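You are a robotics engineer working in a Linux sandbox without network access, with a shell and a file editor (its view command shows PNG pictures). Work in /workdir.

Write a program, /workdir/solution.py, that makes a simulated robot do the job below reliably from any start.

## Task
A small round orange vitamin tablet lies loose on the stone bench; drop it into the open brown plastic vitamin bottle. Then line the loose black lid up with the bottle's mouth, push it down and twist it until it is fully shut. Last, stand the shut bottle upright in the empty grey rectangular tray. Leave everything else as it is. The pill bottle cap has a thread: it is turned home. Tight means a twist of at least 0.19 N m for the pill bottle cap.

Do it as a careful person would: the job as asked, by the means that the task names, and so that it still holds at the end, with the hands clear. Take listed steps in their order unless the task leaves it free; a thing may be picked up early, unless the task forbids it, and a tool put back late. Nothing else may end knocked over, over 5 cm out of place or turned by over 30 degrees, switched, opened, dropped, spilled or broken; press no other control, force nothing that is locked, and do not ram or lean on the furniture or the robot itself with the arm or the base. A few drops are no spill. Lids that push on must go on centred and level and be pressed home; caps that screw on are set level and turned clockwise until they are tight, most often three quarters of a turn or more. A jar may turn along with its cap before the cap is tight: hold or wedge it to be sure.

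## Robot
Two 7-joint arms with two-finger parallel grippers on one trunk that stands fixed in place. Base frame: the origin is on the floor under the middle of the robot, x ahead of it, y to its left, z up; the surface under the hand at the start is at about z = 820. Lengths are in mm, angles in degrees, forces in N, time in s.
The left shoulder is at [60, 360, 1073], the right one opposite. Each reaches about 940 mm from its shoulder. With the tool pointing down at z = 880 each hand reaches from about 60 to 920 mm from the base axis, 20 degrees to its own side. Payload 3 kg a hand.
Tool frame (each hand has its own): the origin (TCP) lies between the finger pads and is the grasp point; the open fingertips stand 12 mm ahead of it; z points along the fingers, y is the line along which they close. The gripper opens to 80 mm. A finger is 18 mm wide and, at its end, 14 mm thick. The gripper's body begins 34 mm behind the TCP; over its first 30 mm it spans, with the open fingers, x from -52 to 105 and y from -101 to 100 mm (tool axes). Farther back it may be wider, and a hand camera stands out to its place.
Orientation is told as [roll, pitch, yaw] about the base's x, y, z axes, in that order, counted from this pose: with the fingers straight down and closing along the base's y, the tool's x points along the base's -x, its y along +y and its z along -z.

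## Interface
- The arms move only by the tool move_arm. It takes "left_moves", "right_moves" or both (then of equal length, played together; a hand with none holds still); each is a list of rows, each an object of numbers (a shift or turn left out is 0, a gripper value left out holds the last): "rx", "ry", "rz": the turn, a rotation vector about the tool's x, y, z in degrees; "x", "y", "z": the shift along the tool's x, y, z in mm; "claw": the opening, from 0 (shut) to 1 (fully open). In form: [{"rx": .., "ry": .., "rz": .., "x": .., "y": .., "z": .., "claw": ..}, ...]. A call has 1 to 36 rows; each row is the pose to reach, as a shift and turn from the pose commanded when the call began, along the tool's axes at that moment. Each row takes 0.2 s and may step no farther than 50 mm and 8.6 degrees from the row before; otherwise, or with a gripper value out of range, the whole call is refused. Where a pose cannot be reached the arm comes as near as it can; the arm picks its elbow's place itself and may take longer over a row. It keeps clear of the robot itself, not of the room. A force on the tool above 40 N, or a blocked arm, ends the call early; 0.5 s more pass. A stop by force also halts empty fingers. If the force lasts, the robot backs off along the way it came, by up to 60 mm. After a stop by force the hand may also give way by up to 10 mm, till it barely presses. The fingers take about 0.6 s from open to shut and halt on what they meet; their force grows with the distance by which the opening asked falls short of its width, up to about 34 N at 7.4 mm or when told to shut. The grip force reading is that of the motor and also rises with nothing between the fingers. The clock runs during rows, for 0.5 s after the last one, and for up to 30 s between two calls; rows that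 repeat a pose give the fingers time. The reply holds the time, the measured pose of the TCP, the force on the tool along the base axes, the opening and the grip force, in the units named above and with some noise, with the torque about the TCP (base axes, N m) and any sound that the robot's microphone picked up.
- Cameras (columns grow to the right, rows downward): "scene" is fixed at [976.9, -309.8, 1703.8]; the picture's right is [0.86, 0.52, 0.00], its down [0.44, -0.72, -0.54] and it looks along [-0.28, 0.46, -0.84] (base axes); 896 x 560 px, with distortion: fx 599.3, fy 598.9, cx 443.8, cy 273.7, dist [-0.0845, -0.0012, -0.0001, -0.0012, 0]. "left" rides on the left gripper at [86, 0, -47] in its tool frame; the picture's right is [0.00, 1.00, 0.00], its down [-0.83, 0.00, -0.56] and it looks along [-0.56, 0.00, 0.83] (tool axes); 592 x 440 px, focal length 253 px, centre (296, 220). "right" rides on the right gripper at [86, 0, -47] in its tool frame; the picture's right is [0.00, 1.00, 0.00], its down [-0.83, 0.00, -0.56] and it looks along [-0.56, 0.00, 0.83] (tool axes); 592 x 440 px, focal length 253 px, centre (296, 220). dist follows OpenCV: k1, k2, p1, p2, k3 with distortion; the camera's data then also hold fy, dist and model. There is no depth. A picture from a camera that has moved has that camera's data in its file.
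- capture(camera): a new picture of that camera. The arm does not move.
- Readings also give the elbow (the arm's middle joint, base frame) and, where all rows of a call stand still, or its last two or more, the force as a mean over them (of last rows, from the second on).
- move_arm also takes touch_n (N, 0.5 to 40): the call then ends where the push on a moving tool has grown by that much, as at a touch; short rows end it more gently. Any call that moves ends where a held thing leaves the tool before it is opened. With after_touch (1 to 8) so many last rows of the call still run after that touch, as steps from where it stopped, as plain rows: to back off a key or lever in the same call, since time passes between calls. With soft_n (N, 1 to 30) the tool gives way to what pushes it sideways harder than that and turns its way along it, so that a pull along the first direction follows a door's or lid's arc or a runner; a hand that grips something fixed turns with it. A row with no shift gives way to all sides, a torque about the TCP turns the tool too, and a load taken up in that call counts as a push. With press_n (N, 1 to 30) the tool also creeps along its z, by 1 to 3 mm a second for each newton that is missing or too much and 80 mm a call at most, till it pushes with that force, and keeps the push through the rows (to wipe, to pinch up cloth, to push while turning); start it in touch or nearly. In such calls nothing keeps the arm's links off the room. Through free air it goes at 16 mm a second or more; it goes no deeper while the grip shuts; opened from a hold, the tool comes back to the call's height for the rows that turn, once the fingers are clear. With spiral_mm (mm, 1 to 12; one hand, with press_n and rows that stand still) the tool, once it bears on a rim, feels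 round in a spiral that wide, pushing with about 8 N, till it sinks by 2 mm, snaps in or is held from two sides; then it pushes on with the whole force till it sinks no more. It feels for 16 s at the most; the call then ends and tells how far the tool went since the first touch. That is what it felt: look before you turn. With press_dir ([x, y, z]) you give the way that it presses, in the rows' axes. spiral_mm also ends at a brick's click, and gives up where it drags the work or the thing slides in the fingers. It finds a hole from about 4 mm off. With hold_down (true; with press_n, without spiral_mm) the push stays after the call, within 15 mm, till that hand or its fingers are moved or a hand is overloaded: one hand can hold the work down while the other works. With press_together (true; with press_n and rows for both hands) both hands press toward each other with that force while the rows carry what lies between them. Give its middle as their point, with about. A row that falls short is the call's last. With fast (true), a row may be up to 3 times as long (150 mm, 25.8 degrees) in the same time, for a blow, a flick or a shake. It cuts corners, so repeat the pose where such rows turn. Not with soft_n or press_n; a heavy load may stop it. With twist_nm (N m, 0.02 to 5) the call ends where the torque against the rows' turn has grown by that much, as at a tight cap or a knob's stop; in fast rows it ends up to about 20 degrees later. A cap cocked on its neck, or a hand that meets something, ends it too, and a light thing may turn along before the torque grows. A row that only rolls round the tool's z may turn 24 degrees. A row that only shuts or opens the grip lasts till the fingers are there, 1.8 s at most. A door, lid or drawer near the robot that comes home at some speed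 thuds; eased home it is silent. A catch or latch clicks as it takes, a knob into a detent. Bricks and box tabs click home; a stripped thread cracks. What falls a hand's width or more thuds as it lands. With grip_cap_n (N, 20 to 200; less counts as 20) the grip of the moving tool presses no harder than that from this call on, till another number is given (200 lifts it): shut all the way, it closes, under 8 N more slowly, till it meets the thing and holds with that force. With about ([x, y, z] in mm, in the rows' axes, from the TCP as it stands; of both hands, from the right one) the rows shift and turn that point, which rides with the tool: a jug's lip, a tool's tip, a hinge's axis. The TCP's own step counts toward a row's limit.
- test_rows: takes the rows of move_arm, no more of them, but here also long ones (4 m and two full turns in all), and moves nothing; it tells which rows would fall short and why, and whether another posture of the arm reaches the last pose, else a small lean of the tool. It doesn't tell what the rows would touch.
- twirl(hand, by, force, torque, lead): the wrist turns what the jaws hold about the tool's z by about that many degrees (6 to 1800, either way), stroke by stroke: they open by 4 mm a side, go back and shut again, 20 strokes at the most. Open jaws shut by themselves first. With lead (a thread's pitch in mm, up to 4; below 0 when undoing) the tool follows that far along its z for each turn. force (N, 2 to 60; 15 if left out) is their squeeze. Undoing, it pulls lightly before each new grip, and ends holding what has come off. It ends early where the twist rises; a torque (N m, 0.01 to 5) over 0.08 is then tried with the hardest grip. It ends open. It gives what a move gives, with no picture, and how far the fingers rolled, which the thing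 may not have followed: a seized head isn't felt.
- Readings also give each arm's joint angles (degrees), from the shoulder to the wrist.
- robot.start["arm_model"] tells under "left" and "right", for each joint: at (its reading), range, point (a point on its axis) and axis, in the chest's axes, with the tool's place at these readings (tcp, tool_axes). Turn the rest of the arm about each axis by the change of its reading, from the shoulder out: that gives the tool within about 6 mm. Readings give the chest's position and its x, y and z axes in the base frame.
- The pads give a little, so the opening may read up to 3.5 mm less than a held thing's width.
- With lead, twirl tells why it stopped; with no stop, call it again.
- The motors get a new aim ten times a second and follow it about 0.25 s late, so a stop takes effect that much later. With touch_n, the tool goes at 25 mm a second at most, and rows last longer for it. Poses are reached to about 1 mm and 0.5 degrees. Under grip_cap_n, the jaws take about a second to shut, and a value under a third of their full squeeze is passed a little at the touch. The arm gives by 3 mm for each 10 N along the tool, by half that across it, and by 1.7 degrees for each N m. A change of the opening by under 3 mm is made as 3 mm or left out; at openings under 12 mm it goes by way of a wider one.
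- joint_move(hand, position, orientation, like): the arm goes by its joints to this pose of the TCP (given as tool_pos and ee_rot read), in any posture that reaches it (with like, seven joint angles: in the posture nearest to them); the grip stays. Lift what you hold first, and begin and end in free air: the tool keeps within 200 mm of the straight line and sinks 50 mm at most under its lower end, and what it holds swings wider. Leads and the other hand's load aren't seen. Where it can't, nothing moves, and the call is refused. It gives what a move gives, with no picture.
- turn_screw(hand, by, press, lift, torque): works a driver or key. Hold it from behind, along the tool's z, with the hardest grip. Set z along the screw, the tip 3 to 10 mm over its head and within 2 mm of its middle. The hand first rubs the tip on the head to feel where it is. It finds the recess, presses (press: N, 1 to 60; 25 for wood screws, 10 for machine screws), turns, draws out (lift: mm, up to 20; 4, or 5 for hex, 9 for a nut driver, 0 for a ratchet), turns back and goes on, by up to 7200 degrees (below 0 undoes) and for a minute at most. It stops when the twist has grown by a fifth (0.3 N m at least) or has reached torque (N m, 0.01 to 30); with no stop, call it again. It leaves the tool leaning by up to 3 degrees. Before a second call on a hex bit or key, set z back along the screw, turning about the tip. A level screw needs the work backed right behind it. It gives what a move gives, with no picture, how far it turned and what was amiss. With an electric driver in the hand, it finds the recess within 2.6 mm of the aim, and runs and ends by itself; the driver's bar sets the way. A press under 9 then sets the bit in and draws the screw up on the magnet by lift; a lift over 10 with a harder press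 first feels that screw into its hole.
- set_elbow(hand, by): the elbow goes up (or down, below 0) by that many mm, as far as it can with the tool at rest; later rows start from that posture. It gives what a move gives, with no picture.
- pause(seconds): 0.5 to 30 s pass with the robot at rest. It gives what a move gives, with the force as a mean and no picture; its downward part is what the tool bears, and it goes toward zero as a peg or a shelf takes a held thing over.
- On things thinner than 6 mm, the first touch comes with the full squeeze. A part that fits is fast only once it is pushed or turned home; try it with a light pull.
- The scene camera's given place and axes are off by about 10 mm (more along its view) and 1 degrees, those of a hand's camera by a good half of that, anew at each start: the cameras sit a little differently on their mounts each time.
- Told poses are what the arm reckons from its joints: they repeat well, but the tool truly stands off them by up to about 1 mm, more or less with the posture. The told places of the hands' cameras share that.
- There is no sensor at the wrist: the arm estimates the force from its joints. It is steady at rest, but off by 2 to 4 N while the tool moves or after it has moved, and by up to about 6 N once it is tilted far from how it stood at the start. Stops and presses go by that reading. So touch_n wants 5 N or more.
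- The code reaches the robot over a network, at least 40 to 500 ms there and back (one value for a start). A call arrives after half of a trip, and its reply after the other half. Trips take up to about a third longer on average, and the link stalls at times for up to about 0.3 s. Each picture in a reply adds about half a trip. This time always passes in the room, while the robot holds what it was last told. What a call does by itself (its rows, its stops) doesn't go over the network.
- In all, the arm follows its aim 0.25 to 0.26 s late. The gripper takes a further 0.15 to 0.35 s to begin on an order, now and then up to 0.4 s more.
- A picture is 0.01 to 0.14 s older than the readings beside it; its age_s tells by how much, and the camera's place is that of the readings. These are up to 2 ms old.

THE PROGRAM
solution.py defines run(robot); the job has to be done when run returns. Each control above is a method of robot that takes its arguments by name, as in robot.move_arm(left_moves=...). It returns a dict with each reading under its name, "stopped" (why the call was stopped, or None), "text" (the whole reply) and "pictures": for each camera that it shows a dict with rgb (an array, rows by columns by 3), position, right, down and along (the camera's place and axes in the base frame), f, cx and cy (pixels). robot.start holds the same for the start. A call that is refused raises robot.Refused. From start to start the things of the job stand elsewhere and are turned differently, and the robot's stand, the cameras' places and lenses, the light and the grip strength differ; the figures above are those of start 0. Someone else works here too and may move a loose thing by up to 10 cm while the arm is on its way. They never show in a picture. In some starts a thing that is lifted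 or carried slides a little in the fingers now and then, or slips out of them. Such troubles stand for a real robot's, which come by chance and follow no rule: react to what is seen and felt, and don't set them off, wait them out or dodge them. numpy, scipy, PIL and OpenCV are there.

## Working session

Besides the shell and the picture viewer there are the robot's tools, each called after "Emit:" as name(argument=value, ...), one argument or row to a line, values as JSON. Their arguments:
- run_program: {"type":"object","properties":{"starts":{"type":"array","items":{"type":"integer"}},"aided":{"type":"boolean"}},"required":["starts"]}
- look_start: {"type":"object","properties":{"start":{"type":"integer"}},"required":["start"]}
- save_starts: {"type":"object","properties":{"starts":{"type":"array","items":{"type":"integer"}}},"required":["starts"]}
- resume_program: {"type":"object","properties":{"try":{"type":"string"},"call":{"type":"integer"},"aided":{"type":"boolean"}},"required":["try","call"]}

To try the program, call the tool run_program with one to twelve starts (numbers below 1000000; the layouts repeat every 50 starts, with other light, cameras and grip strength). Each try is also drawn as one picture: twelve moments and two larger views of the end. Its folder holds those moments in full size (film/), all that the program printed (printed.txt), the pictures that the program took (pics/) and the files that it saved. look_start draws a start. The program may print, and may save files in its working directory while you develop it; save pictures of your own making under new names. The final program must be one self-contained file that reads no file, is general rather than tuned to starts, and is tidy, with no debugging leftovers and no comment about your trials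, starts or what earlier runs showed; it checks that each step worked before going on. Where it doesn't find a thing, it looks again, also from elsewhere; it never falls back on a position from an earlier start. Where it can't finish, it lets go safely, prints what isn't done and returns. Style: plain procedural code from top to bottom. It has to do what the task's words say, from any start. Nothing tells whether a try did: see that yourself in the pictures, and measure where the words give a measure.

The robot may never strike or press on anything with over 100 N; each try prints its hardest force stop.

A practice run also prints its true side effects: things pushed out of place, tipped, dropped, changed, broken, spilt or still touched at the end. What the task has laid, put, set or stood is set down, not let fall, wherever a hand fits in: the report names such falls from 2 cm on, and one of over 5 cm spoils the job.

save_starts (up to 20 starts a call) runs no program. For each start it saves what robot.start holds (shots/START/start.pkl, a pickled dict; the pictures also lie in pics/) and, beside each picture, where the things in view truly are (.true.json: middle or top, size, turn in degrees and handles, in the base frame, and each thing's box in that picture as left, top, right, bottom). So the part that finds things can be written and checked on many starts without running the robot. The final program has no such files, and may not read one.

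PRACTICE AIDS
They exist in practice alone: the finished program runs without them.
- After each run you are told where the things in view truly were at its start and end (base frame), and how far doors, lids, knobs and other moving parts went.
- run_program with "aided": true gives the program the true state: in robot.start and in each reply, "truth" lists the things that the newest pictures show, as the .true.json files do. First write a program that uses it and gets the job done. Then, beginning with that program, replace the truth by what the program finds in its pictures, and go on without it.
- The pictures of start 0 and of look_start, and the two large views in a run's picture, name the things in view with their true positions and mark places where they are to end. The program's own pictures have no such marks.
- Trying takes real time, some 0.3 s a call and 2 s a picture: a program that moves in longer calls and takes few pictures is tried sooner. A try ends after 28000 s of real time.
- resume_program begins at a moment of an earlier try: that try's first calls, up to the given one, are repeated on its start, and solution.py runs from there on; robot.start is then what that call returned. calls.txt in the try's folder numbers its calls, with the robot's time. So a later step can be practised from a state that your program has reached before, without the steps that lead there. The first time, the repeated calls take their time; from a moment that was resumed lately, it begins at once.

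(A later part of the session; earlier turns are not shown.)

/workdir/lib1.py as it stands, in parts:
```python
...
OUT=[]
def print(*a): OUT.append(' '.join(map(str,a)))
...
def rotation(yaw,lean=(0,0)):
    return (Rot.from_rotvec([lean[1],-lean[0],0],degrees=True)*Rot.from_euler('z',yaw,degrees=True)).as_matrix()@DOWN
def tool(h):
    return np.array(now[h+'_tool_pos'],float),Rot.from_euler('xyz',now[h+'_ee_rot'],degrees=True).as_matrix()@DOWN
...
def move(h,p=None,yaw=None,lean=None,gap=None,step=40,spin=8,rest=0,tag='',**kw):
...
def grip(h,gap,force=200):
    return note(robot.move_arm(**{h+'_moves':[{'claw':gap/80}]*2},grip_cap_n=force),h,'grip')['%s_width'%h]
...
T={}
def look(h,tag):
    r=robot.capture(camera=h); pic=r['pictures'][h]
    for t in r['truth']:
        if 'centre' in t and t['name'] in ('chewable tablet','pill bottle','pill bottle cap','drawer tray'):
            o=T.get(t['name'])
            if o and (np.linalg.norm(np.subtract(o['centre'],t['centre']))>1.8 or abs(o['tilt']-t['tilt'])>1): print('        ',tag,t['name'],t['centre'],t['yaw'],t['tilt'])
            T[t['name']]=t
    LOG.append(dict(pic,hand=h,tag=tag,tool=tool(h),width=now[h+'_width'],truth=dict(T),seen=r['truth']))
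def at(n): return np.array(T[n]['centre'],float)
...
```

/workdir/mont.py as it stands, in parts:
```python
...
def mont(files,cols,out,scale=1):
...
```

View /workdir/v/a.png

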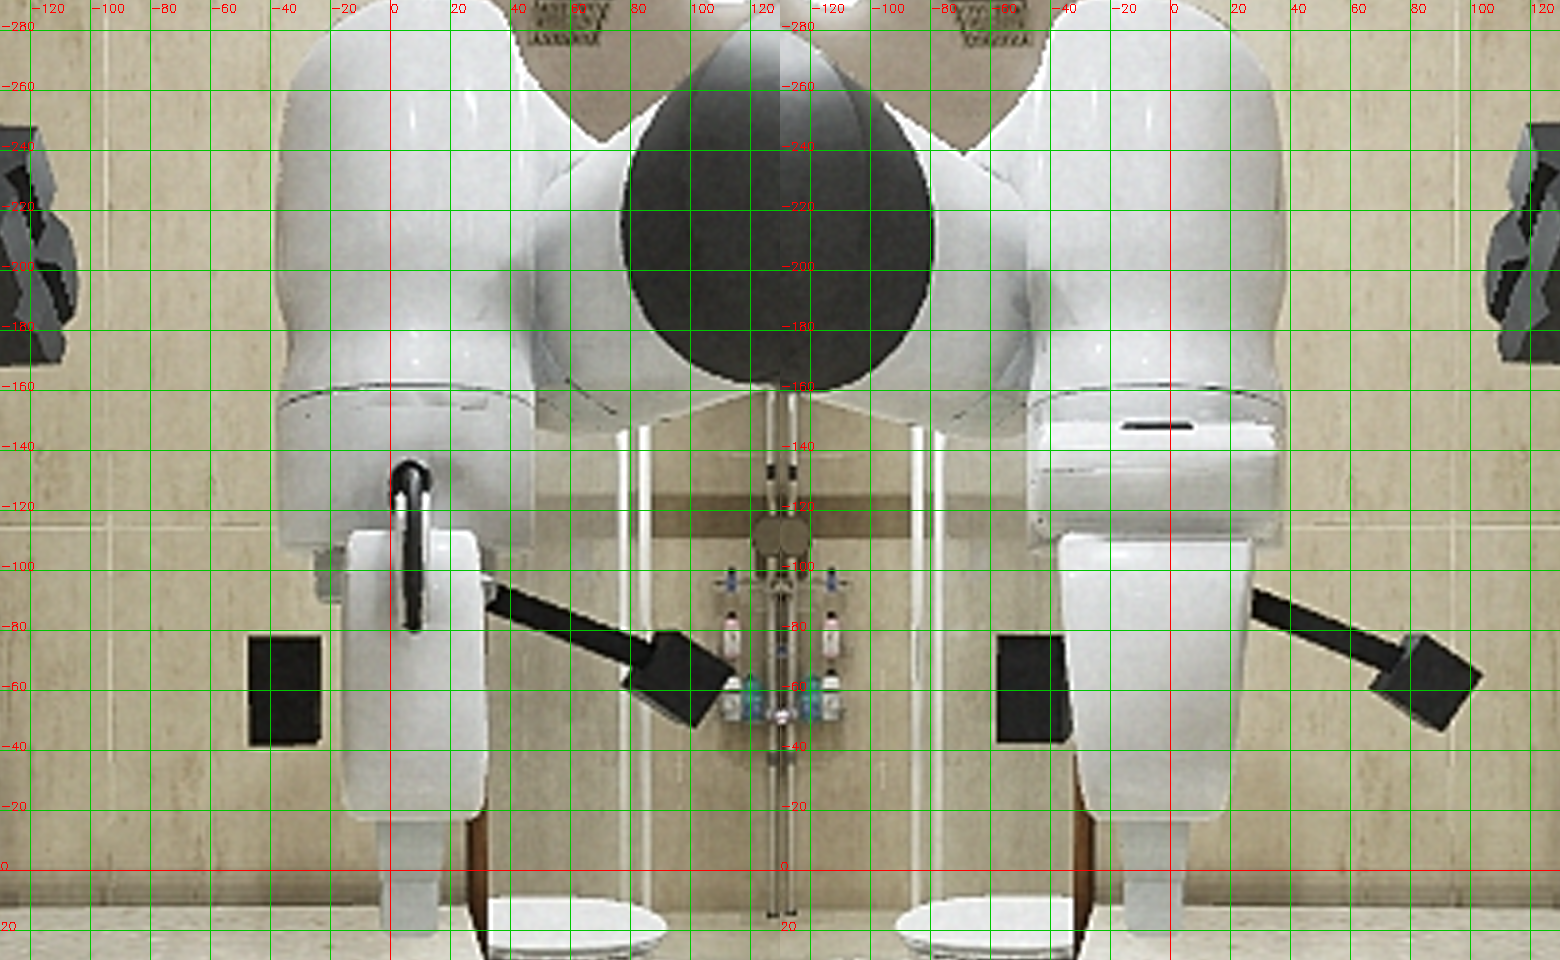

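```bash
cd /workdir; grep -n -E "unload|joint r" runs/007_start13/out.txt | cut -c1-40; grep -n joint_move runs/007_start13/calls.txt
cat > e6.py <<'E'
def unit(a): return np.array([np.cos(np.radians(a)),np.sin(np.radians(a))])
def run(r):
    global robot
    robot=r; now.update(r.start); turn['left']=70
    try:
        B,C='pill bottle','pill bottle cap'
        look('left','a'); b=at(B)
        move('left',[b[0],b[1]+100,1000],-72,(0,0),70)
        Rr=rotation(-90,unit(90)*75); pr=np.r_[b[:2],867]
        move('right',pr-Rr[:,2]*90+[0,0,120],-90,(0,0),80)
        move('right',pr-Rr[:,2]*90+[0,0,60],-90,unit(90)*75,80); print(now['right_joint angles'],now['right_elbow']); look('right','b')
        move('right',pr-Rr[:,2]*70,step=15); look('right','c')
        move('right',pr,step=10); print(now['right_joint angles'],now['right_elbow']); look('right','d'); grip('right',0)
        Rl=rotation(-72,unit(-72)*60); pl=np.r_[b[:2],905]
        move('left',pl-Rl[:,2]*70,-72,unit(-72)*60,65); print(now['left_joint angles'],now['left_elbow']); look('left','e')
        move('left',pl,step=10); look('left','f'); grip('left',0); look('right','g'); robot.capture(camera='scene')
        print('base',now['left_ft_torque'][2],now['right_ft_torque'][2])
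        for k in range(1,12):
            a=-72-4*k
            move('left',pl,a,unit(a)*60,spin=2,rest=1); look('right','t'); print('      TR',now['right_ft_torque'][2],now['right_wrist_force'],T[B]['yaw'],T[C]['yaw'],(T[B]['yaw']-T[C]['yaw'])%360)
        print(now['left_joint angles'])
        grip('left',65); move('left',pl-tool('left')[1][:,2]*70); grip('right',80); move('right',pr-Rr[:,2]*70); look('right','h'); print((T[B]['yaw']-T[C]['yaw'])%360)
    finally: pickle.dump(LOG,open('log.pkl','wb')); open('out.txt','w').write('\n'.join(OUT))
E
cat lib1.py e6.py > solution.py
```

```text
45:  86.4 unload l [648.5, -110.3, 905.6
52: 101.6 joint r [480.4, -300.0, 1019.9
62:62 101.6 s joint_move
```

Emit:
resume_program(
  try="007_start13",
  call=60,
  aided=true,
)

```text
start 13: the program ran to its end; ended at 152 s after 44 calls; force stops 0; side effects: none; picture: runs/009_start13/film.png
truly, at the start (base frame, mm): chewable tablet middle [797.0, -395.0, 823.0], turned -118.0 degrees; pill bottle middle [648.0, -110.0, 860.0], turned 120.0 degrees; unit2 drawer3 in tray top [651.0, 331.0, 824.0], turned 124.0 degrees; drawer tray middle [651.0, 331.0, 837.0], turned 124.0 degrees; pill bottle cap middle [680.0, 30.0, 828.0], turned 90.0 degrees
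truly, at the end (base frame, mm): pill bottle middle [648.0, -112.0, 860.0], turned 98.0 degrees; unit2 drawer3 in tray top [651.0, 331.0, 824.0], turned 124.0 degrees; pill bottle cap middle [648.0, -112.0, 895.0], turned -137.0 degrees; wax pot middle [910.0, 50.0, 856.0], turned -90.0 degrees; face cloth middle [938.0, -228.0, 823.0], its own corners [[1044.0, -325.0, 823.0], [1036.0, -128.0, 823.0], [837.0, -135.0, 823.0], [846.0, -332.0, 823.0]], 100% lying open; wax spatula middle [910.0, 140.0, 821.0], turned 93.0 degrees; serum bottle dropper middle [910.0, -410.0, 893.0], turned -100.0 degrees; serum bottle middle [910.0, -410.0, 852.0], turned -100.0 degrees; drawer tray middle [651.0, 331.0, 837.0], turned 124.0 degrees; bangle middle [912.0, 252.0, 831.0], turned 90.0 degrees; wax heat dial middle [1067.0, 30.0, 860.0], turned to 0.0 degrees (shut 0.0, open 160.0); trinket dish middle [910.0, 280.0, 829.0], turned 94.0 degrees; ring middle [888.0, 309.0, 828.0], turned 90.0 degrees
truly, parts that move: face care drawer slides from 0 (shut) to 390 (open) mm: 0 at the start, 0 to 0 on the way, 0 at the end; cosmetics fridge door turns from 0 (shut) to 110 (open) degrees: 0 at the start, 0 to 0 on the way, 0 at the end; hand care drawer slides from 0 (shut) to 390 (open) mm: 0 at the start, 0 to 0 on the way, 0 at the end; steamer switch turns from -10 (shut) to 10 (open) degrees: -10 at the start, -10 to -10 on the way, -10 at the end; lipstick drawer slides from 0 (shut) to 390 (open) mm: 0 at the start, 0 to 0 on the way, 0 at the end; ultrasonic start button slides from 0 (shut) to 3 (open) mm: -0 at the start, -0 to -0 on the way, -0 at the end; steamer lid turns from 0 (shut) to 105 (open) degrees: -0 at the start, -0 to -0 on the way, -0 at the end;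 mask drawer slides from 0 (shut) to 390 (open) mm: 0 at the start, 0 to 0 on the way, 0 at the end
```

```bash
cd /workdir; d=$(ls -d runs/*_start13 | tail -1); echo $d; grep -v -E "^ +[a-z] (pill|chew)" $d/out.txt | cut -c1-150; echo; ls $d/pics/*.png | tr '\n' ' ' | sed "s#$d/pics/##g"; python3 - <<E
import glob,mont
f=sorted(glob.glob('$d/pics/*.png')); mont.mont([x for x in f if 'scene' not in x][2:8]+[x for x in f if 'scene' in x][-1:],4,'v/a.png',0.66)
E
```

```text
runs/009_start13
 100.7  l [647.3, -9.4, 999.9] [0.1, 0.2, -72.2] F [-0.5, 1.6, -1.6] Tz 0.26 w 70.5 0.1 
 104.5  r [645.6, -198.3, 1011.7] [0.1, 0.2, -89.9] F [0.2, -0.9, -1.0] Tz -0.06 w 80.0 0.1 
 107.9  r [646.4, -195.3, 949.4] [-0.4, 74.6, -90.5] F [0.6, 0.0, -0.3] Tz -0.3 w 80.0 0.1 
[-20.3, 29.7, 20.9, 112.8, 71.7, 71.7, 42.1] [279.9, -410.0, 1309.1]
 109.8  r [647.3, -177.6, 884.4] [-0.3, 74.6, -90.4] F [-0.2, -1.5, 1.2] Tz -0.29 w 80.0 0.2 
 112.1  r [647.0, -110.2, 868.3] [-0.5, 74.6, -90.5] F [-0.1, -1.9, 0.2] Tz -0.2 w 80.0 0.0 
[-13.1, 41.3, 23.5, 108.5, 76.7, 61.7, 36.2] [325.9, -388.0, 1260.9]
 114.7 grip r [647.0, -110.6, 868.5] [-0.4, 74.6, -90.5] F [-0.1, -1.9, -0.1] Tz -0.18 w 40.9 36.9 
 117.0  l [627.4, -53.2, 941.4] [0.1, -60.0, -72.2] F [4.8, -3.4, -1.0] Tz -0.01 w 65.5 0.0 
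[-27.3, 60.2, 68.4, 118.7, 10.7, -7.0, -77.3] [352.0, 424.0, 1204.0]
 119.5  l [648.0, -109.3, 903.4] [-0.2, -60.1, -72.2] F [3.0, -2.1, -1.5] Tz 0.16 w 65.5 0.0 
 121.8 grip l [647.6, -109.4, 903.8] [-0.1, -60.1, -72.2] F [2.6, -2.5, -1.3] Tz 0.04 w 36.5 36.7 
base 0.04 -0.3
 124.1  l [647.2, -109.6, 904.4] [0.0, -60.0, -75.6] F [6.1, -1.5, -2.8] Tz 0.14 w 36.5 37.0 
      TR -0.48 [-2.6, -1.3, 2.9] 104.0 -112.0 216.0
 126.2  l [647.3, -110.0, 904.6] [0.2, -60.0, -79.9] F [6.1, 1.3, -2.4] Tz 0.21 w 36.5 36.7 
      TR -0.63 [-3.7, -2.1, 3.8] 104.0 -116.0 220.0
 128.3  l [647.1, -110.0, 904.7] [0.3, -60.0, -84.3] F [7.9, 0.2, -4.0] Tz 0.1 w 36.5 36.9 
      TR -0.62 [-3.3, -4.0, 5.5] 104.0 -120.0 224.0
 130.4  l [647.5, -109.9, 905.2] [0.1, -59.9, -87.8] F [6.4, -0.3, -5.9] Tz 0.37 w 36.5 36.3 
      TR -0.78 [-3.9, -4.1, 5.6] 104.0 -124.0 228.0
 132.5  l [647.5, -110.0, 905.1] [-0.1, -59.9, -91.8] F [6.9, 2.3, -4.0] Tz 0.29 w 36.5 36.7 
      TR -0.7 [-2.6, -4.0, 5.5] 104.0 -128.0 232.0
 134.6  l [647.5, -109.7, 905.0] [0.0, -60.3, -95.7] F [7.9, 0.5, -5.0] Tz 0.31 w 36.5 36.8 
      TR -0.76 [-2.5, -2.7, 4.0] 104.0 -132.0 236.0
 136.7  l [647.6, -109.4, 905.1] [0.0, -60.0, -99.6] F [9.7, 0.0, -5.4] Tz 0.75 w 36.2 36.3 
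      TR -1.35 [-5.9, -2.6, 3.7] 103.0 -133.0 236.0
 138.8  l [647.4, -109.8, 905.3] [0.2, -60.0, -103.9] F [11.4, 0.2, -5.6] Tz 0.56 w 36.2 35.8 
      TR -1.21 [-6.5, -2.7, 6.0] 103.0 -133.0 236.0
 140.9  l [647.5, -110.2, 904.3] [-0.6, -59.9, -107.3] F [9.0, 0.7, -5.6] Tz 1.03 w 36.0 36.0 
      TR -1.45 [-6.0, -2.1, 6.0] 102.0 -133.0 235.0
 143.0  l [646.9, -110.6, 905.3] [0.7, -60.0, -112.8] F [11.1, -1.9, -6.7] Tz 0.88 w 36.0 35.8 
      TR -1.35 [-7.5, -1.7, 6.6] 99.0 -137.0 236.0
 144.9  l [647.4, -110.3, 904.8] [-0.2, -60.1, -115.3] F [9.0, -2.5, -6.6] Tz 1.17 w 36.2 36.2 
      TR -1.63 [-6.2, 0.2, 4.6] 97.0 -139.0 236.0
[-12.9, 74.1, 63.8, 78.7, 0.1, 52.2, -94.7]
 147.1 grip l [647.1, -110.0, 904.2] [-0.1, -60.1, -115.4] F [3.5, 0.1, -4.2] Tz 0.14 w 65.2 0.0 
 148.9  l [672.7, -57.4, 941.2] [-1.1, -60.1, -117.0] F [2.9, -1.7, -2.3] Tz -0.04 w 65.2 0.1 
 150.3 grip r [646.9, -110.6, 868.3] [-0.5, 74.8, -90.6] F [-0.1, -0.5, 0.3] Tz -0.36 w 80.0 0.0 
 151.4  r [647.3, -178.2, 885.0] [-0.4, 74.7, -90.6] F [0.6, -1.6, 1.4] Tz -0.29 w 80.0 0.0 
235.0

076_left.png 081_right.png 083_right.png 086_right.png 089_left.png 092_left.png 094_right.png 095_scene.png 097_right.png 099_right.png 101_right.png 104_right.png 106_right.png 108_right.png 110_right.png 113_right.png 115_right.png 117_right.png 119_right.png 125_right.png 
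```

View /workdir/v/a.png

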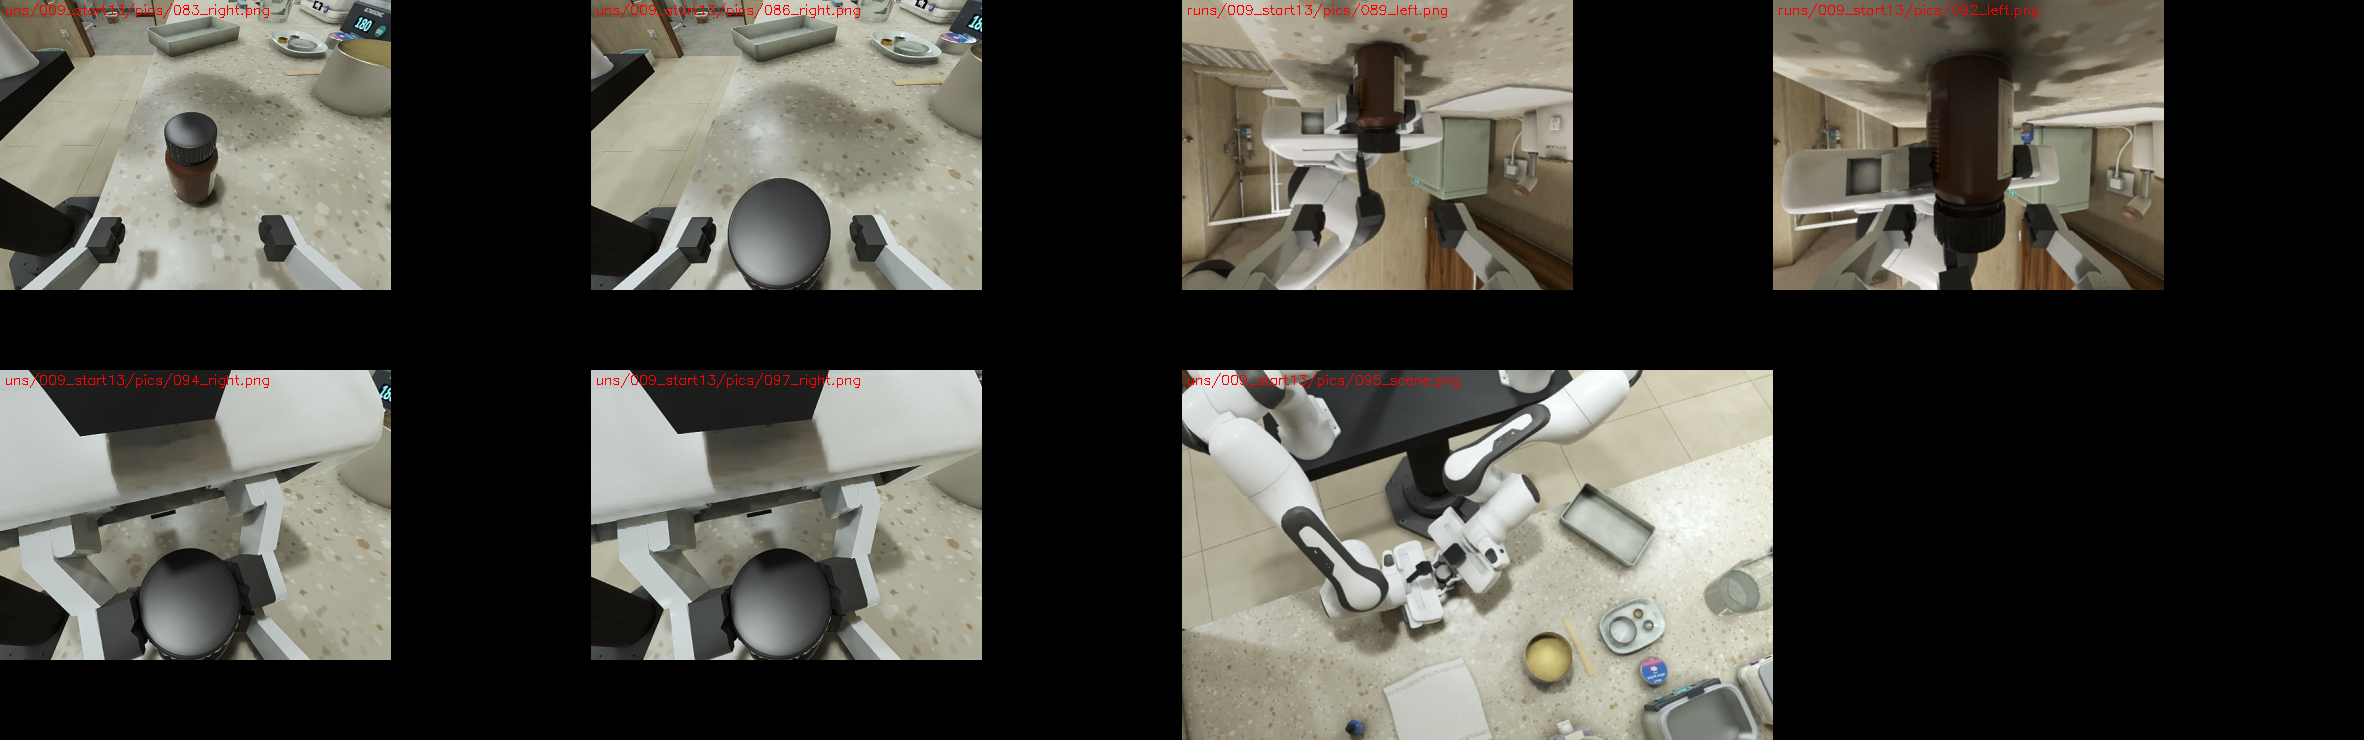

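```bash
cd /workdir && ls && cat e4.py && cat e6.py && cat ov.py mont.py && ls runs
```

```text
e1.py
e2.py
e3.py
e4.py
e5.py
e6.py
kin.py
lib0.py
lib1.py
mont.py
ov.py
ov2.py
pics
runs
shots
solution.py
start0
tab.py
v
import numpy as np, cv2, pickle
from scipy.spatial.transform import Rotation as Rot
DOWN=np.diag([-1.,1.,-1.])
import builtins
OUT=[]
def print(*a): OUT.append(' '.join(map(str,a)))
robot=None; now={}; turn={'left':0.,'right':0.}; LOG=[]
SH={'left':np.array([60,360,1073.]),'right':np.array([60,-360,1073.])}
def rotation(yaw,lean=(0,0)):
    return (Rot.from_rotvec([lean[1],-lean[0],0],degrees=True)*Rot.from_euler('z',yaw,degrees=True)).as_matrix()@DOWN
def tool(h):
    return np.array(now[h+'_tool_pos'],float),Rot.from_euler('xyz',now[h+'_ee_rot'],degrees=True).as_matrix()@DOWN
def angles(h):
    R=tool(h)[1]; s=np.hypot(R[0,2],R[1,2])
    lean=R[:2,2]/max(s,1e-9)*np.degrees(np.arctan2(s,-R[2,2]))
    Y=rotation(0,lean).T@R
    yaw=-np.degrees(np.arctan2(Y[1,0],Y[0,0]))
    return turn[h]+(yaw-turn[h]+180)%360-180,lean
def note(r,h,tag):
    now.update(r)
    ex=[l for l in r['text'].split('\n') if not l.startswith(('left_','right_','time','chest','left joints','right joints'))]
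    print('%6.1f'%r['time'],tag,h[0],r[h+'_tool_pos'],r[h+'_ee_rot'],'F',r[h+'_wrist_force'],'Tz',r[h+'_ft_torque'][2],'w',r[h+'_width'],r[h+'_gripper_force'],ex or '')
    return r
def move(h,p=None,yaw=None,lean=None,gap=None,step=40,spin=8,rest=0,tag='',**kw):
    while True:
        p0,R0=tool(h); y0,l0=angles(h)
        p=p0 if p is None else np.array(p,float); yaw=y0 if yaw is None else yaw; lean=l0 if lean is None else np.array(lean,float)
        n=int(max(1,np.ceil(np.linalg.norm(p-p0)/step),np.ceil((abs(yaw-y0)+np.linalg.norm(lean-l0))/spin)))
        rows=[]
        for k in range(1,min(n,36-rest)+1):
            s=k/n
            v=np.r_[R0.T@(p-p0)*s,Rot.from_matrix(R0.T@rotation(y0+s*(yaw-y0),l0+s*(lean-l0))).as_rotvec(degrees=True)]
            row=dict(zip(('x','y','z','rx','ry','rz'),map(float,v)))
            if gap is not None: row['claw']=gap/80
            rows.append(row)
        r=note(robot.move_arm(**{h+'_moves':rows+rows[-1:]*rest},**kw),h,tag)
        turn[h]=y0+s*(yaw-y0)
        if s==1 or r['stopped']: return r
def grip(h,gap,force=200):
    return note(robot.move_arm(**{h+'_moves':[{'claw':gap/80}]*2},grip_cap_n=force),h,'grip')['%s_width'%h]
def lean_for(h,p):
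    d=np.array(p[:2])-SH[h][:2]; u=d/np.linalg.norm(d)
    for a in range(0,50,5):
        c,s=np.cos(np.radians(a)),np.sin(np.radians(a))
        if np.hypot(np.linalg.norm(d)-207*s-88*c,p[2]+207*c-88*s-1073)<700: return u*a
    return u*45
def az(h,p): return np.degrees(np.arctan2(p[1]-SH[h][1],p[0]-SH[h][0]))
T={}
def look(h,tag):
    r=robot.capture(camera=h); pic=r['pictures'][h]
    for t in r['truth']:
        if 'centre' in t and t['name'] in ('chewable tablet','pill bottle','pill bottle cap','drawer tray'):
            o=T.get(t['name'])
            if o and (np.linalg.norm(np.subtract(o['centre'],t['centre']))>1.8 or abs(o['tilt']-t['tilt'])>1): print('        ',tag,t['name'],t['centre'],t['yaw'],t['tilt'])
            T[t['name']]=t
    LOG.append(dict(pic,hand=h,tag=tag,tool=tool(h),width=now[h+'_width'],truth=dict(T),seen=r['truth']))
def at(n): return np.array(T[n]['centre'],float)
def approach(h,n,z,yaw,gap,up=70):
    for k in range(3):
        p=at(n); l=lean_for(h,[p[0],p[1],z]); R=rotation(yaw,l)
        move(h,np.array([p[0],p[1],z])-R[:,2]*up+[0,0,30],yaw,l,gap,tag='hover'); look(h,'hover '+n)
        if np.linalg.norm(at(n)-p)>3: continue
        move(h,np.array([p[0],p[1],z])-R[:,2]*35,yaw,l,tag='near'); look(h,'near '+n)
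        if np.linalg.norm(at(n)-p)<3: return p,l
    return p,l
def park(h):
    move(h,[480,380 if h=='left' else -380,1120],0,(0,0),80,tag='park')
def job():
    for t in robot.start['truth']: T[t['name']]=t
    for h in ('right','left'): LOG.append(dict(robot.start['pictures'][h],hand=h,tag='start',tool=tool(h),width=80,truth=dict(T),seen=[]))
    park('left')
    for h,s in (('right',-1),('left',1)):
        for x,y,z,yaw,l in ((600,430,1100,20,(-10,0)),(700,330,1030,80,(0,0)),(700,230,1030,-80,(0,0)),(640,100,1100,-20,(-15,0))):
            move(h,[x,s*y,z],s*yaw,l,rest=1,tag='survey'); look(h,'survey')
        park(h)
    B,TB,C,TR='pill bottle','chewable tablet','pill bottle cap','drawer tray'
    b=at(B)
    dl,dr=[np.linalg.norm(b[:2]-SH[h][:2]) for h in('left','right')]
    if dl>775 or dr>790:
        h='left' if dl<dr else 'right'
        yaw=az(h,b); b,l=approach(h,B,893,yaw,65)
        move(h,[b[0],b[1],893],yaw,l,step=10); grip(h,0); look(h,'held bottle')
        move(h,[b[0],b[1],903],yaw,l,step=10)
        spots=[np.array([x,y]) for x in (640,670,700) for y in (-80,-50,-20,10)]
        spot=max(spots,key=lambda s:min(np.linalg.norm(s-at(C)[:2]),np.linalg.norm(s-at(TB)[:2])))
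        move(h,[spot[0],spot[1],913],yaw,l,step=25,tag='carry'); look(h,'carry bottle')
        move(h,[spot[0],spot[1],888],yaw,l,step=3,touch_n=6,tag='down'); grip(h,65)
        move(h,tool(h)[0]-tool(h)[1][:,2]*70); look(h,'left bottle'); 
        if h=='left': park(h)
    h='right'; t=at(TB); d=at(B)-t; yaw=az(h,t)
    if np.linalg.norm(d[:2])<140: yaw=(np.degrees(np.arctan2(d[1],d[0]))+90)%180-90
    t,l=approach(h,TB,833,yaw,40)
    move(h,[t[0],t[1],842],yaw,l,step=15); move(h,[t[0],t[1],828],yaw,l,step=3,touch_n=6,tag='touch')
    move(h,tool(h)[0]+[0,0,.8]); grip(h,0,20); look(h,'gripped tablet')
    move(h,[t[0],t[1],935],yaw,l,step=25); look(h,'lifted tablet')
    for k in range(3):
        b=at(B); move(h,[b[0],b[1],945],yaw,(0,0),step=25,tag='carry'); look(h,'tablet over bottle')
        if np.linalg.norm(b-at(B))<3: break
    move(h,[b[0],b[1],916],step=15); look(h,'tablet at bottle'); grip(h,30)
    move(h,tool(h)[0]+[0,0,30]); move(h,np.array([b[0],b[1],990])-tool(h)[1][:,0]*80,gap=80); look(h,'into bottle')
    park(h)
    h='left'; c=at(C); d=at(B)-c; yaw=az(h,c)+30
    if np.linalg.norm(d[:2])<140: yaw=(np.degrees(np.arctan2(d[1],d[0]))+110)%180-110
    c,l=approach(h,C,838,yaw,60)
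    move(h,[c[0],c[1],838],yaw,l,step=10); grip(h,0); look(h,'gripped cap')
    move(h,[c[0],c[1],935],yaw,l,step=25); look(h,'lifted cap')
    yaw=az(h,b)+105
    for k in range(3):
        b=at(B); move(h,[b[0],b[1],950],yaw,(0,0),step=25,tag='carry'); look(h,'cap over bottle')
        if np.linalg.norm(b-at(B))<3: break
    move(h,[b[0],b[1],924],yaw,(0,0),step=15); look(h,'cap at bottle')
    move(h,[b[0],b[1],900],yaw,(0,0),step=2,touch_n=6,tag='touch'); look(h,'cap on bottle')
    if tool(h)[0][2]>913:
        note(robot.move_arm(left_moves=[{}]*3,press_n=12,spiral_mm=5),h,'spiral'); look(h,'spiral')
    if tool(h)[0][2]>913 or now['left_width']<30: print('FAILED to seat'); return
    note(robot.move_arm(left_moves=[{}]*3+[{'rz':8.*(i+1)} for i in range(33)],press_n=20),h,'screw'); turn[h]-=264; look(h,'screwed')
    note(robot.move_arm(left_moves=[{'z':-4},{'z':-8},{'z':-12}]),h,'unload')
    grip(h,60); move(h,tool(h)[0]+[0,0,40]); move(h,[b[0],b[1],960],70,(0,0)); look(h,'closed bottle')
    r=robot.joint_move(hand='right',position=[480,-300,1020],orientation=[0,-90,55],like=[-15,10,25,140,130,60,-160]); note(r,'right','joint'); print(r['right_joint angles']); turn['right']=55
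    u=np.array([np.cos(np.radians(55)),np.sin(np.radians(55))])
    b=at(B); move(h,[b[0],b[1],905],70,(0,0),step=15); grip(h,0); look(h,'gripped bottle')
    move('right',np.r_[b[:2]-u*130,940],55,u*85); print(now['right_joint angles'],now['right_elbow'])
    move(h,[b[0],b[1],985],70,(0,0),step=20); look(h,'lifted bottle'); look('right','side')
    if now['left_width']<30: print('FAILED lost'); return
    move('right',np.r_[b[:2],935],55,u*85,step=20); print(now['right_joint angles']); grip('right',0); look(h,'both')
    for k in range(12):
        note(robot.move_arm(left_moves=[{'rz':2},{'rz':4},{'rz':4},{'rz':4}]),h,'tight'); print('           TR',now['right_ft_torque'][2])
        if now['left_ft_torque'][2]-now['right_ft_torque'][2]>1.0: break
    look(h,'tight'); print('rel',(T[B]['yaw']-T[C]['yaw']-(B0-C0))%360)
    grip('right',80); move('right',np.r_[b[:2]-u*130,940],55,u*85)
    move(h,[b[0],b[1],955],None,(0,0),step=20); look(h,'carry closed')
    for k in range(3):
        t=at(TR); move(h,[t[0],t[1],955],0,(0,0),step=25,tag='carry'); look(h,'over tray')
        if np.linalg.norm(t-at(TR))<3: break
    move(h,[t[0],t[1],900],0,(0,0),step=4,touch_n=6,tag='down'); grip(h,65); move(h,[t[0],t[1],1000]); look(h,'end')
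def run(r):
    global robot,B0,C0
    robot=r; now.update(r.start)
    B0=[t['yaw'] for t in r.start['truth'] if t['name']=='pill bottle'][0]; C0=90
    try: job()
    finally: pickle.dump(LOG,open('log.pkl','wb')); open('out.txt','w').write('\n'.join(OUT))
def unit(a): return np.array([np.cos(np.radians(a)),np.sin(np.radians(a))])
def run(r):
    global robot
    robot=r; now.update(r.start); turn['left']=70
    try:
        B,C='pill bottle','pill bottle cap'
        look('left','a'); b=at(B)
        move('left',[b[0],b[1]+100,1000],-72,(0,0),70)
        Rr=rotation(-90,unit(90)*75); pr=np.r_[b[:2],867]
        move('right',pr-Rr[:,2]*90+[0,0,120],-90,(0,0),80)
        move('right',pr-Rr[:,2]*90+[0,0,60],-90,unit(90)*75,80); print(now['right_joint angles'],now['right_elbow']); look('right','b')
        move('right',pr-Rr[:,2]*70,step=15); look('right','c')
        move('right',pr,step=10); print(now['right_joint angles'],now['right_elbow']); look('right','d'); grip('right',0)
        Rl=rotation(-72,unit(-72)*60); pl=np.r_[b[:2],905]
        move('left',pl-Rl[:,2]*70,-72,unit(-72)*60,65); print(now['left_joint angles'],now['left_elbow']); look('left','e')
        move('left',pl,step=10); look('left','f'); grip('left',0); look('right','g'); robot.capture(camera='scene')
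        print('base',now['left_ft_torque'][2],now['right_ft_torque'][2])
        for k in range(1,12):
            a=-72-4*k
            move('left',pl,a,unit(a)*60,spin=2,rest=1); look('right','t'); print('      TR',now['right_ft_torque'][2],now['right_wrist_force'],T[B]['yaw'],T[C]['yaw'],(T[B]['yaw']-T[C]['yaw'])%360)
        print(now['left_joint angles'])
        grip('left',65); move('left',pl-tool('left')[1][:,2]*70); grip('right',80); move('right',pr-Rr[:,2]*70); look('right','h'); print((T[B]['yaw']-T[C]['yaw'])%360)
    finally: pickle.dump(LOG,open('log.pkl','wb')); open('out.txt','w').write('\n'.join(OUT))
import json, cv2, numpy as np, itertools, pickle
from scipy.spatial.transform import Rotation as Rot
R0=np.diag([-1.,1.,-1.])
def ori(*a): return Rot.from_euler('xyz',a,degrees=True).as_matrix()@R0
def proj(c,P):
    d=np.asarray(P,float)-c['position']; z=d@np.array(c['along']); x=d@np.array(c['right'])/z; y=d@np.array(c['down'])/z
    if 'dist' in c:
        r=x*x+y*y; k=1+c['dist'][0]*r+c['dist'][1]*r*r; x,y=x*k,y*k
    return np.stack([c['f']*x+c['cx'],c['f']*y+c['cy']],-1)
def box(lo,hi,R=np.eye(3),t=0): return np.array(list(itertools.product(*zip(lo,hi))),float)@R.T+t
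CR=np.array([[0,1,0],[-.826,0,-.563],[-.563,0,.826]]).T
BOX=[box((-31,-101,-100),(31,101,-34)),box((-52,-12,-72),(-31,12,-46)),box((-14,-14,-28),(14,14,0),CR,np.array([86,0,-47]))]
def draw(im,c,p,R,s,off=(0,0)):
    for B,col in zip(BOX,[(0,255,0),(0,0,255),(255,0,0)]):
        u=((proj(c,B@R.T+p)+off)*s).astype(int)
        for i,j in itertools.combinations(range(8),2):
            if bin(i^j).count('1')==1: cv2.line(im,tuple(map(int,u[i])),tuple(map(int,u[j])),col,1,cv2.LINE_AA)
    u=((proj(c,p)+off)*s).astype(int); cv2.circle(im,tuple(map(int,u)),3,(0,255,255),-1)
if __name__=='__main__':
    c=json.load(open('runs/005_start7/pics/074_left.json')); im=cv2.resize(cv2.imread('runs/005_start7/pics/074_left.png'),None,fx=2,fy=2)
    draw(im,c,np.array([642.0,-49.5,948.9]),ori(0.6,-87.8,44.7),2); a=im[:700,:800]
    d=pickle.load(open('shots/4/start.pkl','rb')); c=d['pictures']['scene']; im=cv2.resize(c['rgb'][...,::-1],None,fx=2.5,fy=2.5)
    draw(im,c,np.array(d['right_tool_pos']),R0,2.5); b=im[:700,850:1700]
    cv2.imwrite('v/a.png',np.hstack([a,b]))
import sys, cv2, numpy as np
def mont(files,cols,out,scale=1):
    ims=[cv2.imread(f) for f in files]
    ims=[cv2.resize(i,None,fx=scale,fy=scale,interpolation=cv2.INTER_AREA if scale<1 else cv2.INTER_CUBIC) for i in ims]
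    h=max(i.shape[0] for i in ims); w=max(i.shape[1] for i in ims)
    rows=(len(ims)+cols-1)//cols
    M=np.zeros((rows*h,cols*w,3),np.uint8)
    for k,i in enumerate(ims):
        cv2.putText(i,files[k][-34:],(4,14),0,0.45,(0,0,255),1)
        M[k//cols*h:k//cols*h+i.shape[0],k%cols*w:k%cols*w+i.shape[1]]=i
    cv2.imwrite(out,M)
if __name__=='__main__':
    mont(sys.argv[4:],int(sys.argv[2]),sys.argv[1],float(sys.argv[3]))
002_start7
003_start7
004_start7
005_start7
006_start0
006_start1
006_start2
007_start10
007_start11
007_start12
007_start13
007_start3
007_start4
007_start5
007_start6
007_start8
007_start9
008_start7
009_start13
```

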